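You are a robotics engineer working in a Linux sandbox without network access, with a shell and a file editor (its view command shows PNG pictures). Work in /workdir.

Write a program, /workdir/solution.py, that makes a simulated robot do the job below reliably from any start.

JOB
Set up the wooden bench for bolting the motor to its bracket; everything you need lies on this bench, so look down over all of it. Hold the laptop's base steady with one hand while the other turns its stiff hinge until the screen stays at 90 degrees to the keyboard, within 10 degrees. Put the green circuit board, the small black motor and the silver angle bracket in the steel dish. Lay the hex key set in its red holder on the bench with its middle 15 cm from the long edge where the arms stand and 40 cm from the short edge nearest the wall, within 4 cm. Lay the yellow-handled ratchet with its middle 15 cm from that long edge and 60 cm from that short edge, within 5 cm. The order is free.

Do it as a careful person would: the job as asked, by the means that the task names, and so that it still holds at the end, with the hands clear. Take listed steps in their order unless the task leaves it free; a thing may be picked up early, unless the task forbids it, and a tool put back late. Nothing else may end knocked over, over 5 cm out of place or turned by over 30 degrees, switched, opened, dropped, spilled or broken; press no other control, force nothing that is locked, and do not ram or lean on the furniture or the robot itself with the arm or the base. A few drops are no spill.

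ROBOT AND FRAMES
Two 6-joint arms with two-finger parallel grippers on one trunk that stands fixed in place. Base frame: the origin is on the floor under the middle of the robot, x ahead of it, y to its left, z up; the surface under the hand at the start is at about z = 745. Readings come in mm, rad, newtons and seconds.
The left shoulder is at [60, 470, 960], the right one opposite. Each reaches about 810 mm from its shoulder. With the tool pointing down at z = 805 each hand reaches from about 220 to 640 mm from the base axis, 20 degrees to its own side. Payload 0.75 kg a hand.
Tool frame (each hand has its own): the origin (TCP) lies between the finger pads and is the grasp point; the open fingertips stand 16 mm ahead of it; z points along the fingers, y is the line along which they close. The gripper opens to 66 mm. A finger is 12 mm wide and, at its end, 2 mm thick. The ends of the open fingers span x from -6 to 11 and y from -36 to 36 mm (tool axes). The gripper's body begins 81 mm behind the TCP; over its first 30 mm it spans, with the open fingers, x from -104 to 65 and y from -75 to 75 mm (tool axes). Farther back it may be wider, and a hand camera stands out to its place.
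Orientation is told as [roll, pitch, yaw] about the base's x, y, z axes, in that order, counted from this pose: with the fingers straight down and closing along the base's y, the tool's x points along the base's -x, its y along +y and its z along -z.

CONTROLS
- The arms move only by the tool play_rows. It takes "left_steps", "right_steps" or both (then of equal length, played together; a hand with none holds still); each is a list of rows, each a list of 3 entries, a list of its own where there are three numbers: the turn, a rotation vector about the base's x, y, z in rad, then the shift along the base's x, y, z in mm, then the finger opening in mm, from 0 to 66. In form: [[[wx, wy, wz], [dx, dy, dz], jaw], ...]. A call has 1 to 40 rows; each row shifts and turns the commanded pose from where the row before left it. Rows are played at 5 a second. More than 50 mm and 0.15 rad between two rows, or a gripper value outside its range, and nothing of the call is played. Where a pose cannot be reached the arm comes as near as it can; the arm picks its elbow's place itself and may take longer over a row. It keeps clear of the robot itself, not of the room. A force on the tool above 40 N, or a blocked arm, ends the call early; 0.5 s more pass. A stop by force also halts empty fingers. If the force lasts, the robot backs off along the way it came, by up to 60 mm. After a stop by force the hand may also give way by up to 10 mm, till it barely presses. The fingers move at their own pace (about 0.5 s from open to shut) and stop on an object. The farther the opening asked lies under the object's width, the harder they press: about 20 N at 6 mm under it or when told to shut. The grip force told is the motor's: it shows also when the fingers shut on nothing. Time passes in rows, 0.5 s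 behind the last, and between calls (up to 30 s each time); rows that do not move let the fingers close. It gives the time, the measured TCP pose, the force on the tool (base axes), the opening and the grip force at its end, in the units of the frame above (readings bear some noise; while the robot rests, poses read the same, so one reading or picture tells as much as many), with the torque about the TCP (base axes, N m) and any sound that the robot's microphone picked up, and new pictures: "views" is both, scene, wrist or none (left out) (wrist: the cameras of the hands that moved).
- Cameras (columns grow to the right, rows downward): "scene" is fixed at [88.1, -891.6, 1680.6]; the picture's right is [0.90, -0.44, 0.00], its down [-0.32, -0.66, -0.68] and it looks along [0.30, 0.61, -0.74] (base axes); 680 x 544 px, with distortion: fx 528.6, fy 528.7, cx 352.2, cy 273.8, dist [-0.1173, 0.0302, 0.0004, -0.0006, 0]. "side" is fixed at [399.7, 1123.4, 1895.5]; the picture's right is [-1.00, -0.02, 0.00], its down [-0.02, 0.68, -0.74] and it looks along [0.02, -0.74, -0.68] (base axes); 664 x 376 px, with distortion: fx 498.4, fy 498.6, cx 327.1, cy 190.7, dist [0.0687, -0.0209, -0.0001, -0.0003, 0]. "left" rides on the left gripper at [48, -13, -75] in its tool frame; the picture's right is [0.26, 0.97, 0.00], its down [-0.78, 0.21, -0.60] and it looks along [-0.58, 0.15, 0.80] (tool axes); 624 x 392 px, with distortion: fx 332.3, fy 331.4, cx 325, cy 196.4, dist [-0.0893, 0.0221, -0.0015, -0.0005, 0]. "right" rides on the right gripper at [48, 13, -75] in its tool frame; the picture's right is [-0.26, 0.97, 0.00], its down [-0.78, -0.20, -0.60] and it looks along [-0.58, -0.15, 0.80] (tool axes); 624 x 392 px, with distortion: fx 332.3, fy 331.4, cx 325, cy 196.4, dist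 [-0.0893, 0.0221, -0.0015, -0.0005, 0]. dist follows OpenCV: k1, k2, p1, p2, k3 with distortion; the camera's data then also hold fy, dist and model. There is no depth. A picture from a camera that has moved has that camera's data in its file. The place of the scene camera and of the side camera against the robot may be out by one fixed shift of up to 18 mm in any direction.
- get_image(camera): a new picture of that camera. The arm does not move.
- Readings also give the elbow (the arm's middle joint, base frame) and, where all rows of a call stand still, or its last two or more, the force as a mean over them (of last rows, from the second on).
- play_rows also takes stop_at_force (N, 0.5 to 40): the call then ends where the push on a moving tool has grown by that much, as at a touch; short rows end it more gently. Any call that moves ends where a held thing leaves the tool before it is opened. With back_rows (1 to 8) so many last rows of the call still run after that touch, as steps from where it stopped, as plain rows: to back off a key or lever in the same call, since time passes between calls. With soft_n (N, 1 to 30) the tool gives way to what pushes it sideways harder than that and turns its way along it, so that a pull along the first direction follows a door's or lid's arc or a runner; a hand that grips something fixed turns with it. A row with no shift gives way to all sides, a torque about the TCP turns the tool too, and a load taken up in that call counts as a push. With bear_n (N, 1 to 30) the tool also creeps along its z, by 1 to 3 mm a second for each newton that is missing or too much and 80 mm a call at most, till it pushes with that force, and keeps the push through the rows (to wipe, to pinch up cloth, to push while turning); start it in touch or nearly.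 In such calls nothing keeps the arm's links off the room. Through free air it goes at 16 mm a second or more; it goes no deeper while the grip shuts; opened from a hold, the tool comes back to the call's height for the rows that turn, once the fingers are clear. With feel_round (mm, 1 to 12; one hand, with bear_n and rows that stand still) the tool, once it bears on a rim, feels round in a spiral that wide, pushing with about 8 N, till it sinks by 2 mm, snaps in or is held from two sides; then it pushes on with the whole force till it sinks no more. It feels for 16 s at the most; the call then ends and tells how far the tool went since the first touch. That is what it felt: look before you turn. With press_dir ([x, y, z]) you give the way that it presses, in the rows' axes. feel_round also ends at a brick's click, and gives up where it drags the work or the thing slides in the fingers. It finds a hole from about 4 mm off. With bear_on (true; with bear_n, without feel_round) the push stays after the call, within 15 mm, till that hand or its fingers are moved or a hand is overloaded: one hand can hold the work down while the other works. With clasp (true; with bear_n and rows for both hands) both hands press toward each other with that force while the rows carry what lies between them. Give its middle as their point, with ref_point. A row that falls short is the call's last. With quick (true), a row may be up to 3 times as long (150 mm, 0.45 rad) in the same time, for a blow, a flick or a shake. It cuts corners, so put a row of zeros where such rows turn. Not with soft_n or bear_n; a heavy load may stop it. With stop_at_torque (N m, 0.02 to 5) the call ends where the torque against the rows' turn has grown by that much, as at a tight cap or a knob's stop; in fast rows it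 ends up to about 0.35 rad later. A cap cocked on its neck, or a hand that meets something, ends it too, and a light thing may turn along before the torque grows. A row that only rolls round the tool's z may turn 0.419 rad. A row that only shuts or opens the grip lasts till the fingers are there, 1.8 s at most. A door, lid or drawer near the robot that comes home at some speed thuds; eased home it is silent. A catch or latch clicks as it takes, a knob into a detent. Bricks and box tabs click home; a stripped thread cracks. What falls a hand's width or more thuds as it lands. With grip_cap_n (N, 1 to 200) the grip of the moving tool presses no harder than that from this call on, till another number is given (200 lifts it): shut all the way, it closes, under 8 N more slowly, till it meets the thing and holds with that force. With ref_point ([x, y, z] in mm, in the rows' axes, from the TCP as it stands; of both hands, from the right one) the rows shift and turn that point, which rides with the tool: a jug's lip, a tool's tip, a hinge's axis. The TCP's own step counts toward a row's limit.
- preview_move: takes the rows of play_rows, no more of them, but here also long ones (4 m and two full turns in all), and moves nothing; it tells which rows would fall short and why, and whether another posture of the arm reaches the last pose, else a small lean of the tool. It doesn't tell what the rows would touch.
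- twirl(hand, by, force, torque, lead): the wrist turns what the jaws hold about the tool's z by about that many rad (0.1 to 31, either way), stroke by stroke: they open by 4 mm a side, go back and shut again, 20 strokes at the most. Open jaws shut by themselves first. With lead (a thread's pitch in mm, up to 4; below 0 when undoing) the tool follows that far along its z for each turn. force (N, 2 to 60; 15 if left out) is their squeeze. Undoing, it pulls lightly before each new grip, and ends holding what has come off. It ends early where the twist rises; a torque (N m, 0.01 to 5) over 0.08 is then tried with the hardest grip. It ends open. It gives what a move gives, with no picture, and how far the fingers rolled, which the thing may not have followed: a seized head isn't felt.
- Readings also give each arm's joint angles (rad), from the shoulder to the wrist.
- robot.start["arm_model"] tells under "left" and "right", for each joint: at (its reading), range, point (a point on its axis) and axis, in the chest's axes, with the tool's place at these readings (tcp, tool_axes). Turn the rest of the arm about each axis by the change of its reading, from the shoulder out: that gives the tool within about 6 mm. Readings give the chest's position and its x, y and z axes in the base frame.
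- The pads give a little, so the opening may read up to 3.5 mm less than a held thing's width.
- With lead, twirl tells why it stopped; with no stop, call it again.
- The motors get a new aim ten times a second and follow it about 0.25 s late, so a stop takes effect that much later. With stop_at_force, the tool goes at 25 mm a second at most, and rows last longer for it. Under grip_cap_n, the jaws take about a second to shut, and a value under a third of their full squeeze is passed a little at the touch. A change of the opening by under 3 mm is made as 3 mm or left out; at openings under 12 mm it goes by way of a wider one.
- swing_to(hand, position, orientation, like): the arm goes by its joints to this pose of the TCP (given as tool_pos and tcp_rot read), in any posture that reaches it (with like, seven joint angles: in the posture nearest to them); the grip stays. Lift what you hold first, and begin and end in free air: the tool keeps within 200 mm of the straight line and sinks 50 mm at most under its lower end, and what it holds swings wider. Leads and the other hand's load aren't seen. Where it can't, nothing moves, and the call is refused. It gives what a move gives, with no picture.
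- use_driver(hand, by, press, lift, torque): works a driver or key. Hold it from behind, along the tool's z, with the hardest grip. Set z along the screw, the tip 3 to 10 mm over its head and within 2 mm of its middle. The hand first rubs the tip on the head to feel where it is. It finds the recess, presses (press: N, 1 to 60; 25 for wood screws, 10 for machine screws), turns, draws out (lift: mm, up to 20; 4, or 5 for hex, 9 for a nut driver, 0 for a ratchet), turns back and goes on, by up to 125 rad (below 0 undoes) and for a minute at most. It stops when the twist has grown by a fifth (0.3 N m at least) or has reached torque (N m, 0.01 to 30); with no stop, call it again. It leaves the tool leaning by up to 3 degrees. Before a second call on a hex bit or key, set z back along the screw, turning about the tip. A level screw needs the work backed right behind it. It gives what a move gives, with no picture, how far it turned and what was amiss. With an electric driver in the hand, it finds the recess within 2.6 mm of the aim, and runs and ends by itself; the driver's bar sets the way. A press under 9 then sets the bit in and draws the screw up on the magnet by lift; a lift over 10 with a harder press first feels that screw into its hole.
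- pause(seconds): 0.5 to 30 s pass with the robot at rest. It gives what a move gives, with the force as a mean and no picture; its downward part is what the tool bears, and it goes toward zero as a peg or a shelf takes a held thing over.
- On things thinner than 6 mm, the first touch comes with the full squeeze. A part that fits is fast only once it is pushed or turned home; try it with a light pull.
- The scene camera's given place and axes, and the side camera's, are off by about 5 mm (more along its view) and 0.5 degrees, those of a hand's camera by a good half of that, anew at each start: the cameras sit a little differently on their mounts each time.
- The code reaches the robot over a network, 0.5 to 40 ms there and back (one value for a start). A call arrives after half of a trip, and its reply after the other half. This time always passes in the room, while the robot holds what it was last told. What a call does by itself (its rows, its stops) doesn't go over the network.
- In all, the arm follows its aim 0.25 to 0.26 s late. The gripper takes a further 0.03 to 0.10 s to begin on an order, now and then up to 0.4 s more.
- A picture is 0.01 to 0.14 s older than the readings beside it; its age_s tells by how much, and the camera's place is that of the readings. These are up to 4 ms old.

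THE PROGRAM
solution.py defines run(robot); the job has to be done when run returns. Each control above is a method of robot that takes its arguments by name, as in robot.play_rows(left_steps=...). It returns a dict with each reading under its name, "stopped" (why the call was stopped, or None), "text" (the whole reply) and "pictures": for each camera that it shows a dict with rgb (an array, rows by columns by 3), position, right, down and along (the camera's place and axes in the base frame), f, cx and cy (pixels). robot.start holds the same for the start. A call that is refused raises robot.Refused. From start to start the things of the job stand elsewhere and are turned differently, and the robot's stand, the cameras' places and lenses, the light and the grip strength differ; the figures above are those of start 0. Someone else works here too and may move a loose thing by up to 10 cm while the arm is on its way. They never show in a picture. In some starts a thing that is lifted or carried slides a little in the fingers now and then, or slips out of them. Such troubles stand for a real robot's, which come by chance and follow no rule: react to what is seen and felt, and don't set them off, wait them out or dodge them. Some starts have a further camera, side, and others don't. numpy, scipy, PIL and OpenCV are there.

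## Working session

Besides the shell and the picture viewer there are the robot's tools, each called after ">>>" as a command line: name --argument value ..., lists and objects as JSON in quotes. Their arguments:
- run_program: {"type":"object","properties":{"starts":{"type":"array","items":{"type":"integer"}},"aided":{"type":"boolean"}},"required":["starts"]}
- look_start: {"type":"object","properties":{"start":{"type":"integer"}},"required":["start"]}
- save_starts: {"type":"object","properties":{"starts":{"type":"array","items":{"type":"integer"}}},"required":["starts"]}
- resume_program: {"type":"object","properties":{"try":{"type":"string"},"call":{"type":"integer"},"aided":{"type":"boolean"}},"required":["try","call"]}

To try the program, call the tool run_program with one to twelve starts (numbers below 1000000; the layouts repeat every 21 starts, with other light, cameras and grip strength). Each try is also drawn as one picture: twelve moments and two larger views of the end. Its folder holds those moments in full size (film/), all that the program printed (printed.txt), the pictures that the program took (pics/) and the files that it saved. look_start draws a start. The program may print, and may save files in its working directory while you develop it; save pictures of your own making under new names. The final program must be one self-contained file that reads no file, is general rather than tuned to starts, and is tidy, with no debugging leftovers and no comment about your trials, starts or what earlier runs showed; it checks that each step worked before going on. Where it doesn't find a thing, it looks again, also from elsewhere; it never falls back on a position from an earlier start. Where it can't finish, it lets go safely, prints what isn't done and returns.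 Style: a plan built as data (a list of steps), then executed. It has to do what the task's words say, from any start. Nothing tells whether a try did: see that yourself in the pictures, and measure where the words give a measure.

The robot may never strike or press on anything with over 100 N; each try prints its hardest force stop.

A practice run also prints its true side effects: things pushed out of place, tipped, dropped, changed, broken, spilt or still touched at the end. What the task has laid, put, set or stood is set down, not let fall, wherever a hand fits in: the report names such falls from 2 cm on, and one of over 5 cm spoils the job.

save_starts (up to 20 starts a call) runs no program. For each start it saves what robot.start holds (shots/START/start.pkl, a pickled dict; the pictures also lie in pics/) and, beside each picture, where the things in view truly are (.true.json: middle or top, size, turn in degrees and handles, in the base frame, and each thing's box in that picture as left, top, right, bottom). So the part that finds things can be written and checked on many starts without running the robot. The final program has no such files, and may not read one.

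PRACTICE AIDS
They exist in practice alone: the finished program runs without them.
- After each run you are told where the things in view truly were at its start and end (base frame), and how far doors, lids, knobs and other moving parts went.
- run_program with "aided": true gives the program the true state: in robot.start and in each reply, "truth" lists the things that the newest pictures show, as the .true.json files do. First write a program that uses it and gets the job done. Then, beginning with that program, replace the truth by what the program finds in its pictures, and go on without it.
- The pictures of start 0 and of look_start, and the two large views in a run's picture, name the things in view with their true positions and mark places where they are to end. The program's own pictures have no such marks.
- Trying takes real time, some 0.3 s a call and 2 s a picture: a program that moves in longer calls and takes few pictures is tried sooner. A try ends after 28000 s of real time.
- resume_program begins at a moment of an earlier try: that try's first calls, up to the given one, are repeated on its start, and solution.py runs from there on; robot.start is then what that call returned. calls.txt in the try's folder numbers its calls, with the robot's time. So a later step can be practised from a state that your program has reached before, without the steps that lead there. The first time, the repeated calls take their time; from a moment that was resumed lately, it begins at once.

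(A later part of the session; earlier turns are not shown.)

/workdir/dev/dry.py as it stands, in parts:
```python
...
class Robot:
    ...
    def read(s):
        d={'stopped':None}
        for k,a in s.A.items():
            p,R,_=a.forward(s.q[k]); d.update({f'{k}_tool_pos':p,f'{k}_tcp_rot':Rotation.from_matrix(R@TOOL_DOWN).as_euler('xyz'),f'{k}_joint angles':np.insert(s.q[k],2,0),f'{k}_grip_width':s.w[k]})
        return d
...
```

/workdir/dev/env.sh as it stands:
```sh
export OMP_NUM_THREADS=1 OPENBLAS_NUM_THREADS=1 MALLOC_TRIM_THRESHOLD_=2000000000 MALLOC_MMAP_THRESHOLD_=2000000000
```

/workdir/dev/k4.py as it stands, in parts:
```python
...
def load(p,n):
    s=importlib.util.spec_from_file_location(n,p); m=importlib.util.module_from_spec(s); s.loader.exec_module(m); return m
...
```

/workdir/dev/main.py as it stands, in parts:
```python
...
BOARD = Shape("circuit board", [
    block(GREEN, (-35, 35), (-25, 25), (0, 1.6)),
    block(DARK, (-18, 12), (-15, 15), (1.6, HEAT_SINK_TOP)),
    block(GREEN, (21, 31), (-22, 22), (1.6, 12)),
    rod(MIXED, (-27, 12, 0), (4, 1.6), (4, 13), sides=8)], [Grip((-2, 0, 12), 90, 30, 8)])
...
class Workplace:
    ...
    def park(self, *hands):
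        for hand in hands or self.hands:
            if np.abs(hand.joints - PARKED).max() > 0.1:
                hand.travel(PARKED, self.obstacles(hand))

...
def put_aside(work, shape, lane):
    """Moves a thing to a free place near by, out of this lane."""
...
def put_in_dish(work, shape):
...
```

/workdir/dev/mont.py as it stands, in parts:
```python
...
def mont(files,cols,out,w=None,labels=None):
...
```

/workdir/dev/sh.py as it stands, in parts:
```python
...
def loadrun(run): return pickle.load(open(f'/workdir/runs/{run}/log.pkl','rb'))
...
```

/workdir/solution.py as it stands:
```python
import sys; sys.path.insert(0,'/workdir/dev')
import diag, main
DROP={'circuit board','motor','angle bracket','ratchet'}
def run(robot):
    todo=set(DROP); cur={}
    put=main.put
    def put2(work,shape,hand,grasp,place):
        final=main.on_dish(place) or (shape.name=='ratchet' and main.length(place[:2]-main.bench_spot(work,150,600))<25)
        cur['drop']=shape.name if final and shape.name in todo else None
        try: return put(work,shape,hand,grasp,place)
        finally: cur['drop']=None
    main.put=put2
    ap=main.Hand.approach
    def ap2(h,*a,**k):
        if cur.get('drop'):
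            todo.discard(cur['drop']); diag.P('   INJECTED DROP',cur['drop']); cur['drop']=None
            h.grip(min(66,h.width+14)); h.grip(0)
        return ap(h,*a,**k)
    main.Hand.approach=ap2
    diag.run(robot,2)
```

```bash
cd /workdir && cp dev/solution_024.py solution.py; for s in 284 286; do echo == $s; grep -E "move |INJ|took|put \(|!!|SOUND|STOP|let go|loose" runs/028_start$s/log.txt | cut -c1-150; done
```

```text
== 284
[11 64s] loose 4 dis:-2,2,0° key:-2,2,1° boa:-0,-1,-2° rat:-3,1,-0° mot:0,-0,0° bra:0,-1,-3°
[31 178s] move circuit board left final lean 0 roll 0 [416. 298.   4.] 360
[40 220s]  took w 28.8 off [2.6 2.7 2.2]
[42 227s]    INJECTED DROP circuit board
[46 234s]   let go left [418. 294. 826.] 12.0
[55 255s] loose 4 circuit board:none
[61 279s] loose 6 circuit board:none
[64 294s] !! put the circuit board in the dish: what the left hand held has slipped
[64 294s] move circuit board left final lean 0 roll 0 [400. 275.   4.] 465
[73 323s]  took w 28.8 off [-3.6  2.6 -1.4]
[83 340s]  put ([405.0, 276.0, 759.0], 105.0, 2, [749.0, 770.0])
[83 340s] move motor right relay lean 14 roll 0 [290. -25.   0.] 150
[93 363s]  took w 33.6 off [2.1 0.  1.5]
[102 379s]  put ([298.0, -23.0, 774.0], -31.0, 0, [745.0, 803.0])
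[102 379s] move motor left final lean 0 roll 0 [441. 285.   4.] 105
[112 400s]  took w 33.6 off [ 4.6 -5.9 -5.6]
[114 406s]    INJECTED DROP motor
[118 413s]   let go left [445. 289. 825.] 12.0
[127 433s] loose 4 motor:none
[133 454s] loose 6 motor:none
[136 466s] !! put the motor in the dish: what the left hand held has slipped
[136 466s] move motor left final lean 14 roll 0 [440. 284.   4.] 105
[145 487s]  took w 33.6 off [ 0.4 -0.1 -0.4]
[155 502s]  put ([445.0, 283.0, 779.0], -79.0, 3, [749.0, 809.0])
[155 502s] move angle bracket right relay lean 27 roll 0 [315. -75.   0.] 300
[165 525s]  took w 1.8 off [-0.4 -0.5  0.4]
[175 548s]  put ([313.0, -75.0, 760.0], -61.0, 0, [745.0, 775.0])
[175 548s] move angle bracket left final lean 14 roll 0 [401. 273.  22.] 105
[185 572s]  took w 1.8 off [-2.7  0.9 -1.8]
[187 578s]    INJECTED DROP angle bracket
[191 585s]   let go left [385. 264. 836.] 12.0
[200 608s] loose 4 angle bracket:none
[206 629s] loose 6 angle bracket:none
[209 643s]   inspect l bra:12,53,-102°!! m 0.70 s 0.59 J[-0.1 -0.5  0.2  1.1  0.3  4.1] B[-0.  3. -5.]
[209 643s] !! put the angle bracket in the dish: what the left hand held has slipped
[209 643s] move angle bracket left final lean 0 roll 0 [405. 273.  22.] 105
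[211 649s]   inspect l bra:34,59,-108°!! m 1.01 s 0.65 J[ 0.1 -0.6  0.1  1.1  0.4  4.1] B[ 1.  2. -6.]
[211 649s] !! put the angle bracket in the dish: the angle bracket lies otherwise than planned
[211 649s] move angle bracket left final lean 27 roll 0 [397. 277.  22.] 195
[213 653s]   inspect l bra:72,42,35°!! m 0.85 s 0.39 J[ 0.1 -0.3  0.1  1.   0.3  4.2] B[-1.  3. -6.]
[213 653s] !! put the angle bracket in the dish: the angle bracket lies otherwise than planned
[213 653s] !! put the angle bracket in the dish: no way to reach the angle bracket and its place
[213 653s] !! put the angle bracket in the dish: no way to reach the angle bracket and its place
[213 653s] move hex key set left final lean 0 roll 0 [299.  -2.   0.] 90
[222 683s]  took w 35.4 off [ 2.   1.8 -1.5]
[231 697s]  put ([303.0, -6.0, 759.0], -90.0, 0, [745.0, 773.0])
[231 697s] move ratchet right final lean 14 roll 0 [ 300. -202.    0.] 60
[241 729s]  took w 22.2 off [-0.4  0.2 -0.7]
[242 733s]    INJECTED DROP ratchet
[245 738s] !! lay the ratchet at its place: what the right hand held has slipped
[246 739s]   let go right [ 293. -211.  787.] 12.0
[255 758s] loose 4 rat:-1,-2,-1°
[255 758s] move ratchet right final lean 0 roll 0 [ 300. -202.    0.] 60
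[264 792s]  took w 23.1 off [-4.4  0.8 -1.2]
[274 808s]  put ([302.0, -200.0, 761.0], 60.0, 0, [745.0, 777.0])
== 286
[11 64s] loose 4 dis:-1,-1,0° key:-4,1,0° boa:-1,-1,-0° rat:1,-2,-1° mot:-1,-3,12° bra:-2,-1,-1°
[30 165s] move circuit board left final lean 14 roll 0 [480. 333.   4.] 450
[39 206s]  took w 28.8 off [ 1.2 -1.   0.6]
[41 213s]    INJECTED DROP circuit board
[45 220s]   let go left [481. 328. 827.] 12.1
[54 243s] loose 4 circuit board:none
[60 270s] loose 6 circuit board:none
[63 288s] !! put the circuit board in the dish: what the left hand held has slipped
[63 288s] move circuit board left final lean 0 roll 0 [488. 320.   4.] 510
[72 314s]  took w 28.8 off [ 1.7  2.3 -0.1]
[82 331s]  put ([490.0, 315.0, 760.0], 150.0, 3, [749.0, 770.0])
[82 331s] move motor right relay lean 0 roll 0 [315.   0.   0.] 180
[92 356s]  took w 33.4 off [3.6 2.  1.7]
[101 375s]  put ([315.0, 4.0, 774.0], 90.0, 0, [745.0, 803.0])
[101 375s] move motor left final lean 14 roll 0 [514. 351.   4.] 330
[111 395s]  took w 33.4 off [0.3 0.8 0.2]
[113 401s]    INJECTED DROP motor
[117 408s]   let go left [512. 350. 830.] 12.1
[126 430s] loose 4 motor:none
[132 452s] loose 6 motor:none
[135 465s] !! put the motor in the dish: what the left hand held has slipped
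[135 465s] move motor left final lean 14 roll 0 [513. 350.   4.] 330
[144 482s]  took w 33.4 off [-2.1  0.9 -0.9]
[154 497s]  put ([512.0, 350.0, 779.0], -122.0, 3, [749.0, 809.0])
[154 497s] move angle bracket right relay lean 0 roll 0 [315.   0.   0.] 90
[164 520s]  took w 1.8 off [-4.6 -0.  -2.6]
[174 537s]  put ([318.0, 4.0, 760.0], 90.0, 0, [745.0, 775.0])
[174 537s] move angle bracket left final lean 0 roll 0 [496. 296.  22.] 420
[184 558s]  took w 1.8 off [ 2.6  1.  -0.7]
[186 563s]    INJECTED DROP angle bracket
[190 569s]   let go left [477. 311. 835.] 12.1
[199 588s] loose 4 angle bracket:none
[205 607s] loose 6 angle bracket:none
[208 620s] !! put the angle bracket in the dish: what the left hand held has slipped
[208 620s] move angle bracket left final lean 0 roll 0 [495. 300.  22.] 420
[217 642s]  took w 1.8 off [-0.   0.4 -1.3]
[228 660s]  put ([496.0, 301.0, 782.0], 59.0, 0, [767.0, 797.0])
[228 660s] move hex key set left final lean 14 roll 0 [349.  48.   0.] 255
[237 691s]  took w 35.4 off [-1.5 -1.   1. ]
[247 710s]  put ([351.0, 50.0, 759.0], 75.0, 0, [745.0, 773.0])
[247 710s] move ratchet right final lean 0 roll 0 [ 350. -152.    0.] 315
[257 746s]  took w 22.2 off [ 3.7  2.4 -1.8]
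[258 752s]    INJECTED DROP ratchet
[261 756s] !! lay the ratchet at its place: what the right hand held has slipped
[262 757s]   let go right [ 347. -151.  788.] 12.1
[271 775s] loose 4 rat:-3,-1,0°
[271 775s] move ratchet right final lean 0 roll 0 [ 350. -152.    0.] 315
[275 802s] !! lay the ratchet at its place: the ratchet lies otherwise than planned
[275 802s] move ratchet right final lean 14 roll 0 [ 350. -152.    0.] 315
[284 840s]  took w 22.2 off [-1.2  5.   1.6]
[293 855s]  put ([355.0, -150.0, 761.0], -44.0, 0, [745.0, 777.0])
```

```bash
cd /workdir && for s in 289; do echo == $s; grep -E "move |INJ|took|put \(|!!|SOUND|STOP|let go|loose|inspect" runs/028_start$s/log.txt | cut -c1-130 | head -90; done
```

```text
== 289
[11 64s] loose 4 dis:-2,1,0° key:0,5,-3° boa:-2,0,1° rat:0,-0,0° mot:-1,-0,-6° bra:-1,2,-2°
[31 172s] move circuit board left final lean 0 roll 0 [439. 337.   4.] 360
[33 202s]   inspect l boa:-2,1,0° m 1.73 s 0.84 J[ 0.6 -0.3  0.8 -2.9  0.8  1. ] B[ 3. -2.  1.]
[35 206s]   inspect l boa:-2,1,0° m 1.80 s 0.82 J[ 0.6 -0.3  0.8 -2.9  0.9  1. ] B[ 3. -2.  1.]
[40 216s]  took w 28.9 off [-1.6  3.8  0.9]
[42 220s]   inspect l dis:-1,0,0° m 1.06 s 0.47 J[ 0.6 -0.3  0.8 -2.9  0.8  1.1] B[ 3. -2.  1.]
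[42 220s]    INJECTED DROP circuit board
[46 227s]   let go left [434. 342. 824.] 12.0
[55 250s] loose 4 circuit board:none
[61 275s] loose 6 circuit board:none
[64 289s]   inspect l dis:-3,1,0° m 1.34 s 0.43 J[ 0.7 -0.5  0.8 -2.9  1.2  1.2] B[ 5. -2. -1.]
[64 289s]   inspect l boa:-3,1,-0° m 1.39 s 0.00 J[ 0.7 -0.5  0.8 -2.9  1.2  1.2] B[ 5. -2. -1.]
[64 289s] !! put the circuit board in the dish: what the left hand held has slipped
[64 289s] move circuit board left final lean 0 roll 0 [432. 304.   4.] 510
[66 303s]   inspect l dis:-3,1,0° m 1.44 s 0.71 J[ 0.7 -0.4  0.9 -2.8  1.4  1.2] B[ 5. -2. -0.]
[66 303s]   inspect l boa:-4,1,-0° m 1.37 s 0.00 J[ 0.7 -0.4  0.9 -2.8  1.4  1.2] B[ 5. -2. -0.]
[68 307s]   inspect l dis:-3,1,0° m 1.33 s 0.77 J[ 0.7 -0.3  0.9 -2.8  1.5  1.2] B[ 5. -2.  0.]
[68 307s]   inspect l boa:-4,1,-0° m 1.37 s 0.00 J[ 0.7 -0.3  0.9 -2.8  1.5  1.2] B[ 5. -2.  0.]
[73 318s]  took w 28.8 off [-1.   0.5 -0.4]
[75 323s]   inspect l dis:-2,1,0° m 1.05 s 0.40 J[ 0.6 -0.3  0.9 -2.8  1.4  1.2] B[ 5. -2.  0.]
[83 337s]   inspect l dis:-3,4,0° m 1.45 s 0.41 J[ 0.5 -0.4  0.8 -2.8  1.2  1.3] B[ 5. -1. -1.]
[83 337s]   inspect l boa:-1,4,0° m 1.30 s 0.00 J[ 0.5 -0.4  0.8 -2.8  1.2  1.3] B[ 5. -1. -1.]
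[83 337s]  put ([440.0, 301.0, 760.0], 150.0, 3, [749.0, 771.0])
[83 337s] move motor right relay lean 0 roll 0 [ 315. -125.    0.] 120
[86 348s]   inspect r mot:-0,1,-5° m 1.58 s 0.42 J[ 3.2 -1.1  1.  -6.8 -1.2  1.1] B[-1.  4. -0.]
[88 351s]   inspect r mot:-1,2,-5° m 1.49 s 0.26 J[ 3.2 -1.1  1.  -6.8 -1.2  1. ] B[-1.  4. -0.]
[93 360s]  took w 33.4 off [ 0.3 -1.6 -0.1]
[102 377s]   inspect r mot:-5,4,-0° m 1.70 s 0.73 J[ 3.  -0.6  0.9 -7.  -1.   1.1] B[-1.  5. -2.]
[102 377s]  put ([326.0, -128.0, 774.0], 121.0, 0, [745.0, 803.0])
[102 377s] move motor left final lean 27 roll 0 [459. 338.   4.] 600
[105 385s]   inspect l mot:1,-1,-0° m 1.53 s 0.78 J[ 0.9 -0.   0.6 -2.9  1.2  1.5] B[ 3.  1. -1.]
[107 388s]   inspect l mot:0,-1,-0° m 1.62 s 0.76 J[ 0.9  0.   0.6 -2.9  1.1  1.5] B[ 3.  2. -1.]
[113 399s]  took w 33.4 off [-0.7  0.1  0.3]
[115 404s]   inspect l dis:-4,5,0° m 1.06 s 0.72 J[ 0.9 -0.   0.4 -3.1  1.5  1.5] B[ 2.  4. -1.]
[115 404s]    INJECTED DROP motor
[119 412s]   let go left [457. 335. 830.] 12.0
[128 434s] loose 4 motor:none
[134 455s] loose 6 motor:none
[137 469s]   inspect l dis:-3,2,0° m 1.55 s 0.43 J[ 1.1 -0.3  0.5 -2.9  1.6  1.5] B[4. 2. 0.]
[137 469s]   inspect l mot:-6,-0,2° m 1.25 s 0.00 J[ 1.1 -0.3  0.5 -2.9  1.6  1.5] B[4. 2. 0.]
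[137 469s] !! put the motor in the dish: what the left hand held has slipped
[137 469s] move motor left final lean 27 roll 0 [461. 339.   4.] 600
[139 472s]   inspect l dis:-3,2,0° m 1.56 s 0.52 J[ 1.  -0.2  0.5 -3.   1.7  1.5] B[ 5.  2. -0.]
[139 472s]   inspect l mot:-8,0,1° m 1.19 s 0.00 J[ 1.  -0.2  0.5 -3.   1.7  1.5] B[ 5.  2. -0.]
[141 476s]   inspect l dis:-4,3,0° m 1.50 s 0.51 J[ 1.  -0.1  0.4 -3.   1.8  1.5] B[ 6.  3. -1.]
[141 476s]   inspect l mot:-7,0,0° m 1.22 s 0.00 J[ 1.  -0.1  0.4 -3.   1.8  1.5] B[ 6.  3. -1.]
[146 486s]  took w 33.4 off [0.2 1.8 1.3]
[148 488s]   inspect l dis:-4,4,0° m 1.19 s 0.28 J[ 1.1 -0.1  0.5 -3.1  1.8  1.5] B[ 6.  3. -2.]
[156 501s]   inspect l dis:-4,4,0° m 1.60 s 0.79 J[ 1.1 -0.1  0.5 -3.2  1.9  1.6] B[ 6.  3. -2.]
[164 522s] loose 4 motor:none
[170 542s] loose 6 motor:none
[173 556s]   inspect l dis:-3,2,0° m 1.53 s 0.66 J[ 1.  -0.4  0.5 -2.8  1.8  1.4] B[ 7.  2. -2.]
[173 556s] !! put the motor in the dish: the motor is not to be seen in the dish
[173 556s] move angle bracket left final lean 14 roll 0 [447. 297.  22.] 780
[175 566s]   inspect l bra:-2,3,-1° m 1.58 s 0.57 J[ 1.1 -0.3  0.4 -2.8  1.8  1.4] B[ 6.  3. -2.]
[177 569s]   inspect l bra:-2,3,-1° m 1.48 s 0.63 J[ 1.1 -0.3  0.5 -2.8  1.8  1.4] B[ 6.  3. -3.]
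[182 578s]  took w 1.8 off [ 0.9 -1.1  0.7]
[184 583s]   inspect l dis:-3,2,0° m 1.16 s 0.90 J[ 1.2 -0.2  0.4 -2.8  1.9  1.5] B[ 7.  2. -2.]
[184 583s]    INJECTED DROP angle bracket
[188 590s]   let go left [433. 309. 837.] 12.0
[197 610s] loose 4 angle bracket:none
[203 630s] loose 6 angle bracket:none
[206 642s]   inspect l dis:-3,3,0° m 1.73 s 0.89 J[ 1.2 -0.2  0.4 -2.9  1.8  1.6] B[ 6.  2. -3.]
[206 642s]   inspect l bra:9,-2,101°!! m 0.93 s 0.44 J[ 1.2 -0.2  0.4 -2.9  1.8  1.6] B[ 6.  2. -3.]
[206 642s] !! put the angle bracket in the dish: what the left hand held has slipped
[206 642s] move angle bracket left final lean 0 roll 0 [436. 304.  22.] 600
[208 648s]   inspect l dis:-3,2,0° m 1.47 s 0.62 J[ 1.2 -0.4  0.3 -2.9  1.7  1.6] B[ 6.  2. -2.]
[216 668s] loose 4 angle bracket:none
[222 690s] loose 6 angle bracket:none
[225 703s]   inspect l dis:-2,2,0° m 1.48 s 0.30 J[ 1.1 -0.7  0.4 -3.   1.8  1.4] B[ 7.  2. -2.]
[225 703s] !! put the angle bracket in the dish: the angle bracket is not to be seen in the dish
[225 703s] move angle bracket left final lean 0 roll 0 [436. 303.  22.] 600
[227 712s]   inspect l dis:-1,1,0° m 1.46 s 0.60 J[ 1.  -0.6  0.5 -2.8  1.8  1.4] B[ 7.  2. -2.]
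[227 712s]   inspect l bra:-6,-6,92°!! m 1.06 s 0.35 J[ 1.  -0.6  0.5 -2.8  1.8  1.4] B[ 7.  2. -2.]
[227 712s] !! put the angle bracket in the dish: the angle bracket lies otherwise than planned
[227 712s] move angle bracket left final lean 14 roll 0 [449. 296.  22.] 780
[229 717s]   inspect l dis:-5,2,0° m 1.23 s 0.53 J[ 1.  -0.4  0.6 -2.7  1.9  1.5] B[ 7.  2. -1.]
[229 717s]   inspect l bra:-7,3,93°!! m 1.18 s 0.25 J[ 1.  -0.4  0.6 -2.7  1.9  1.5] B[ 7.  2. -1.]
[231 721s]   inspect l dis:-5,2,0° m 1.17 s 0.67 J[ 1.  -0.4  0.6 -2.7  1.9  1.5] B[ 7.  1. -1.]
[231 721s]   inspect l bra:-6,2,91°!! m 1.06 s 0.09 J[ 1.  -0.4  0.6 -2.7  1.9  1.5] B[ 7.  1. -1.]
[236 732s]  took w 2.2 off [ 0.9  2.2 -0.1]
[238 741s] !! put the angle bracket in the dish: the dish is not where it was
[240 746s]   let go left [437. 306. 849.] 14.2
[249 767s] loose 5 dis:-1,1,0° angle bracket:none
[255 790s] loose 7 angle bracket:none
[261 812s] loose 9 angle bracket:none
[261 812s] !! put the angle bracket in the dish: the angle bracket is not to be seen
[269 838s] loose 5 angle bracket:none
[275 862s] loose 7 angle bracket:none
[281 887s] loose 9 angle bracket:none
```

```bash
cd /workdir && cat > dev/stub_res.py <<'E'
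import sys; sys.path.insert(0,'/workdir/dev')
import diag, main, copy, pickle
from main import *
def run(robot):
    L,C,st=pickle.load(open('/workdir/runs/028_start284/log.pkl','rb'))
    w=copy.deepcopy([e for e in L if e['n']==64][-1]['after'])
    w.robot=robot
    for h in w.hands: h.robot=robot
    w.hands[0].readings.update(robot.start)
    print(w.contents.keys(), w.things.keys())
    put_aside(w,BOARD,[])
    print(w[BOARD].pose)
    put_in_dish(w,BOARD)
    w.park()
E
cp dev/stub_res.py solution.py; grep -E "move |INJ|took|put \(|!!|SOUND|STOP|let go" runs/028_start289/log.txt | cut -c1-150 | sed -n 30,70p
```

```text
[227 712s] !! put the angle bracket in the dish: the angle bracket lies otherwise than planned
[227 712s] move angle bracket left final lean 14 roll 0 [449. 296.  22.] 780
[229 717s]   inspect l bra:-7,3,93°!! m 1.18 s 0.25 J[ 1.  -0.4  0.6 -2.7  1.9  1.5] B[ 7.  2. -1.]
[231 721s]   inspect l bra:-6,2,91°!! m 1.06 s 0.09 J[ 1.  -0.4  0.6 -2.7  1.9  1.5] B[ 7.  1. -1.]
[236 732s]  took w 2.2 off [ 0.9  2.2 -0.1]
[238 741s] !! put the angle bracket in the dish: the dish is not where it was
[240 746s]   let go left [437. 306. 849.] 14.2
[261 812s] !! put the angle bracket in the dish: the angle bracket is not to be seen
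[281 887s] !! put the angle bracket in the dish: the angle bracket is not to be seen
[301 965s] move hex key set left final lean 40 roll 0 [296. 100.   0.] 75
[311 1005s]  took w 35.4 off [0.7 1.8 0.7]
[320 1020s]  put ([300.0, 97.0, 759.0], -104.0, 0, [745.0, 773.0])
[340 1089s] move ratchet right final lean 0 roll 0 [ 297. -100.    0.] 60
[349 1128s]  took w 22.2 off [ 2.1  1.2 -0.5]
[350 1133s]    INJECTED DROP ratchet
[353 1138s] !! lay the ratchet at its place: what the right hand held has slipped
[354 1139s]   let go right [ 291. -106.  788.] 12.0
[375 1201s] move ratchet right final lean 0 roll 0 [ 297. -100.    0.] 60
[384 1236s]  took w 22.2 off [-0.1 -0.6 -0.3]
[393 1249s]  put ([299.0, -100.0, 761.0], 60.0, 0, [745.0, 777.0])
[419 1336s] !! put the angle bracket in the dish: the angle bracket is not to be seen
[439 1407s] !! put the angle bracket in the dish: the angle bracket is not to be seen
[465 1498s] !! put the angle bracket in the dish: the angle bracket is not to be seen
[485 1571s] !! put the angle bracket in the dish: the angle bracket is not to be seen
[492 1580s] !! NOT DONE: put the angle bracket in the dish
```

>>> resume_program --try "028_start284" --call 64 --aided true

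```text
start 284: the program ran to its end; ended at 392 s after 39 calls; force stops 0; side effects: driver board was dropped, not set down; driver board was let fall 8 cm into its place; picture: runs/029_start284/film.png
truly, at the start (base frame, mm): laptop middle [612.0, -245.0, 754.0], turned -87.0 degrees; laptop lid middle [415.0, -254.0, 857.0], turned to 130.3 degrees (shut 0.0, open 135.0); driver board middle [310.0, -30.0, 754.0], turned -83.0 degrees; steel parts dish middle [418.0, 280.0, 767.0], turned -170.0 degrees; stepper motor middle [385.0, -174.0, 774.0], turned -113.0 degrees; angle bracket middle [395.0, -84.0, 760.0], turned -139.0 degrees; hex key set middle [317.0, 124.0, 759.0], turned -109.0 degrees; packing bench top [475.0, -125.0, 745.0], turned -90.0 degrees; ratchet middle [306.0, -402.0, 761.0], turned -30.0 degrees
truly, at the end (base frame, mm): laptop middle [612.0, -245.0, 754.0], turned -87.0 degrees; laptop lid middle [487.0, -251.0, 886.0], turned to 92.0 degrees (shut 0.0, open 135.0); driver board middle [405.0, 275.0, 759.0], turned 106.0 degrees; steel parts dish middle [415.0, 279.0, 767.0], turned -170.0 degrees; stepper motor middle [385.0, -174.0, 774.0], turned -113.0 degrees; angle bracket middle [395.0, -84.0, 760.0], turned -139.0 degrees; hex key set middle [317.0, 124.0, 759.0], turned -109.0 degrees; packing bench top [475.0, -125.0, 745.0], turned -90.0 degrees; ratchet middle [306.0, -402.0, 761.0], turned -30.0 degrees
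truly, parts that move: laptop lid turns from 0 (shut) to 135 (open) degrees: 130.3 at the start, 92 to 130.6 on the way, 92 at the end; laptop power button slides from 0 (shut) to 2 (open) mm: -0 at the start, -0 to -0 on the way, -0 at the end
dict_keys(['circuit board']) dict_keys(['platform', 'bench', 'laptop', 'dish', 'hex key set', 'ratchet', 'motor', 'angle bracket'])
[467.4  94.2  -0.    3.1   0. ]
```

View /workdir/runs/028_start289/film.png

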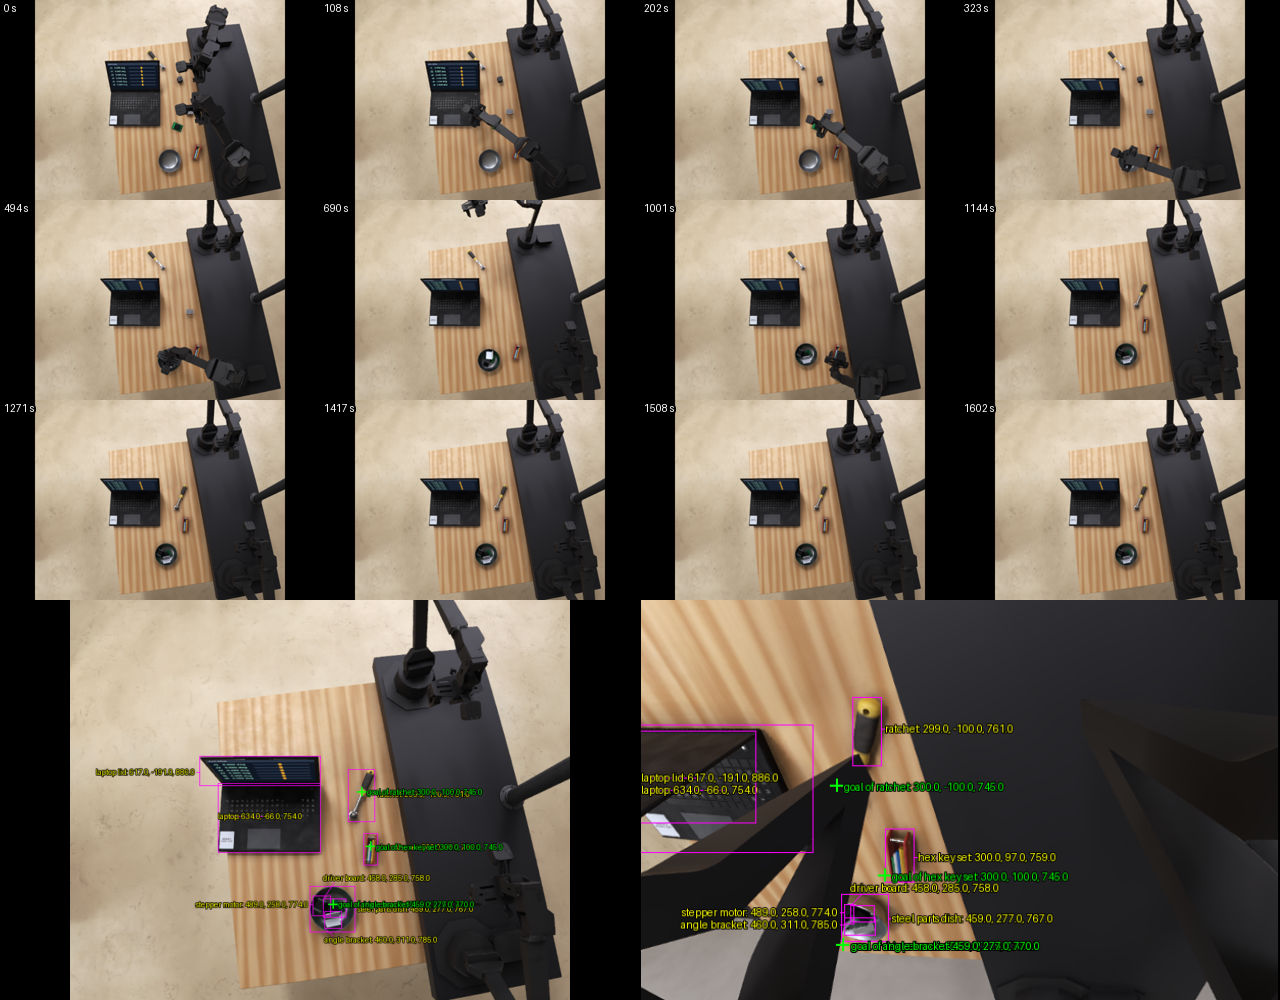

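```bash
cd /workdir && cp dev/solution_024.py solution.py; . dev/env.sh; cd dev; cat > k5.py <<'E'
from sh import *
import glob,re
for r in sorted(glob.glob('/workdir/runs/02[5-8]*/log.pkl')):
    run=r.split('/')[-2]; txt=open(r[:-3]+'txt').read().split('\n')
    if not any('left the tool' in l for l in txt): continue
    L,C,st=loadrun(run)
    for n,(name,k,d) in enumerate(C):
        if d.get('stopped') and 'left the tool' in d['stopped']:
            s='left' if 'left_steps' in k else 'right'
            j=n
            while not(C[j][0]=='play_rows' and s+'_steps' in C[j][1] and np.abs([x[1] for x in C[j][1][s+'_steps']]).sum()==0): j-=1
            what=[l for l in txt if '] move' in l and int(l[1:].split()[0])<=n][-1].split('] move')[1][:34]
            P0=np.array(C[j][2][s+'_tool_pos'])
            print(run,what,'w',C[j][2][s+'_grip_width'],'|',' ; '.join(f"{len(c[1][s+'_steps'])}r t{c[2]['time']-C[j][2]['time']:.1f} d{(np.array(c[2][s+'_tool_pos'])-P0).round()} w{c[2][s+'_grip_width']}" for c in C[j+1:n+1] if c[0]=='play_rows'),d['stopped'][11:17])
E
python k5.py 2>&1 | cut -c1-330
```

```text
025_start236  circuit board left final lean 0 r w 28.8 | 8r t2.2 d[ 1. -1. 40.] w28.8 ; 12r t7.8 d[96. 14. 90.] w0.0 row 7 
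025_start238  circuit board left final lean 18  w 30.1 | 8r t2.3 d[-2.  1. 36.] w0.0 row 7 
026_start265  hex key set left final lean 0 rol w 35.5 | 7r t1.9 d[ 2. -1. 43.] w35.5 ; 14r t4.3 d[ 43. -82.  46.] w0.0 row 5 
026_start267  circuit board left final lean 41  w 30.5 | 8r t2.2 d[-3.  4. 24.] w30.5 ; 5r t3.7 d[-0. -3. 43.] w30.5 ; 17r t10.8 d[  2.  96. 115.] w0.0 row 8 
026_start268  hex key set left final lean 40 ro w 35.4 | 7r t2.2 d[-5. -0. 44.] w0.0 row 7 
026_start268  ratchet right final lean 0 roll 0 w 22.1 | 8r t2.4 d[ 1.  1. 41.] w0.0 row 8 
026_start271  ratchet right final lean 0 roll 0 w 22.4 | 8r t2.1 d[ 3.  0. 42.] w22.4 ; 12r t4.3 d[20. 63. 43.] w0.0 row 4 
027_start275  circuit board left final lean 14  w 29.0 | 8r t2.2 d[-2.  4. 32.] w29.0 ; 20r t5.0 d[-22.  -8.  69.] w0.0 row 5 
027_start276  circuit board left final lean 0 r w 28.9 | 8r t2.1 d[ 0.  1. 37.] w28.9 ; 17r t6.7 d[42. 95. 96.] w0.0 row 8 
027_start280  circuit board left final lean 14  w 29.0 | 8r t2.1 d[-1.  3. 36.] w29.0 ; 25r t11.1 d[277. 259.  90.] w29.0 ; 8r t14.8 d[274. 259.  49.] w0.0 row 8 
027_start283  ratchet right final lean 14 roll  w 22.3 | 7r t2.3 d[ 4.  1. 44.] w0.0 row 7 
028_start285  circuit board left final lean 0 r w 29.0 | 11r t3.0 d[ 2. -2. 78.] w0.0 row 11
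028_start285  circuit board left final lean 14  w 28.8 | 11r t3.2 d[ 0.  0. 78.] w0.0 row 11
028_start285  hex key set left final lean 0 rol w 35.4 | 8r t2.8 d[ 4. -2. 43.] w0.0 row 8 
028_start287  motor left final lean 14 roll 0 [ w 34.0 | 11r t3.3 d[ 2. -2. 79.] w0.0 row 10
```

```bash
cd /workdir; . dev/env.sh; grep -B4 -A3 "STOP.*40 N" runs/027_start2{75,77,81}/log.txt runs/026_start2{63,64,65,66,67,68,70,71,72,73,74}/log.txt runs/025*/log.txt | grep -E "took|STOP|put \(|--" | sed 's/runs\///; s/\/log.txt//' | cut -c1-120; cd dev; cat > k6.py <<'E'
from sh import *
import glob
ims=[];lab=[]
for run in sys.argv[2:]:
    L,C,st=loadrun(run)
    for e in L:
        if e['call']=='inspect':
            h=[h for h in e['work'].hands if h.side==e['args'][0]][0]
            if len(h.load) and (sys.argv[1]=='all' or abs(h.held-float(sys.argv[1]))<2.2):
                im=e['pics'][0][h.side]['rgb']; ims.append(im[:,:,::-1].copy()); lab.append(run[-3:]+f" {e['n']} w{h.width}")
mont(ims,4,'/workdir/dev/m.png',420,lab)
E
python k6.py 29 027_start2{75,76,77,78,79,80,81,82,83,90} 027_start311 027_start332 026_start2{63,64,65,66,67,68}
```

```text
027_start275-[200 586s]  took w 22.3 off [-0.8 -0.7  0.1]
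027_start275:[206 596s]    STOP stopped in row 1 (right hand): the force on the tool passed its limit at 40 N (the readi
027_start275-[210 602s]  put ([399.0, -303.0, 761.0], -150.0, 0, [745.0, 777.0])
--
027_start277-[161 516s]  took w 22.3 off [-1.9  2.9 -1.8]
027_start277:[167 527s]    STOP stopped in row 1 (right hand): the force on the tool passed its limit at 40 N (the readi
027_start277-[172 536s]  put ([347.0, -148.0, 761.0], 59.0, 0, [745.0, 777.0])
--
027_start281-[188 618s]  took w 22.2 off [-1.  -0.4 -0.3]
027_start281:[193 629s]    STOP stopped in row 5 (right hand): the force on the tool passed its limit at 40 N (the readi
027_start281-[198 637s]  put ([340.0, -258.0, 761.0], 45.0, 0, [745.0, 777.0])
--
026_start264-[61 264s]  took w 34.4 off [-0.1 -0.5  0.1]
026_start264:[65 272s]    STOP stopped in row 7 (right hand): the force on the tool passed its limit at 40 N (the readin
026_start264:[69 280s]    STOP stopped in row 7 (right hand): the force on the tool passed its limit at 40 N (the readin
--
026_start270-[47 215s]  put ([434.0, 277.0, 758.0], -133.0, 0, [749.0, 767.0])
026_start270:[57 236s]    STOP stopped in row 5 (left hand): the force on the tool passed its limit at 40 N (the reading
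026_start270-[57 236s]  took w 33.6 off [-0.5 -2.5 -0.1]
--
026_start270-[118 400s]  took w 22.2 off [-2.2 -1.2 -0. ]
026_start270:[123 410s]    STOP stopped in row 5 (right hand): the force on the tool passed its limit at 40 N (the readi
026_start270-[128 417s]  put ([302.0, -207.0, 761.0], -60.0, 0, [745.0, 777.0])
--
025_start240-[49 180s]  put ([451.0, 433.0, 759.0], 60.0, 3, [749.0, 770.0])
025_start240:[59 202s]    STOP stopped in row 4 (left hand): the force on the tool passed its limit at 40 N (the reading
025_start240-[59 202s]  took w 33.6 off [ 0.1  1.3 -0.6]
--
025_start248-[45 128s]  put ([338.0, 30.0, 760.0], 45.0, 0, [745.0, 775.0])
025_start248:[59 162s]    STOP stopped in row 8 (left hand): the force on the tool passed its limit at 40 N (the reading
025_start248:[63 170s]    STOP stopped in row 5 (left hand): the force on the tool passed its limit at 40 N (the reading
025_start248:[69 182s]    STOP stopped in row 3 (left hand): the force on the tool passed its limit at 40 N (the reading
025_start248:[72 188s]    STOP stopped in row 7 (left hand): the force on the tool passed its limit at 40 N (the reading
```

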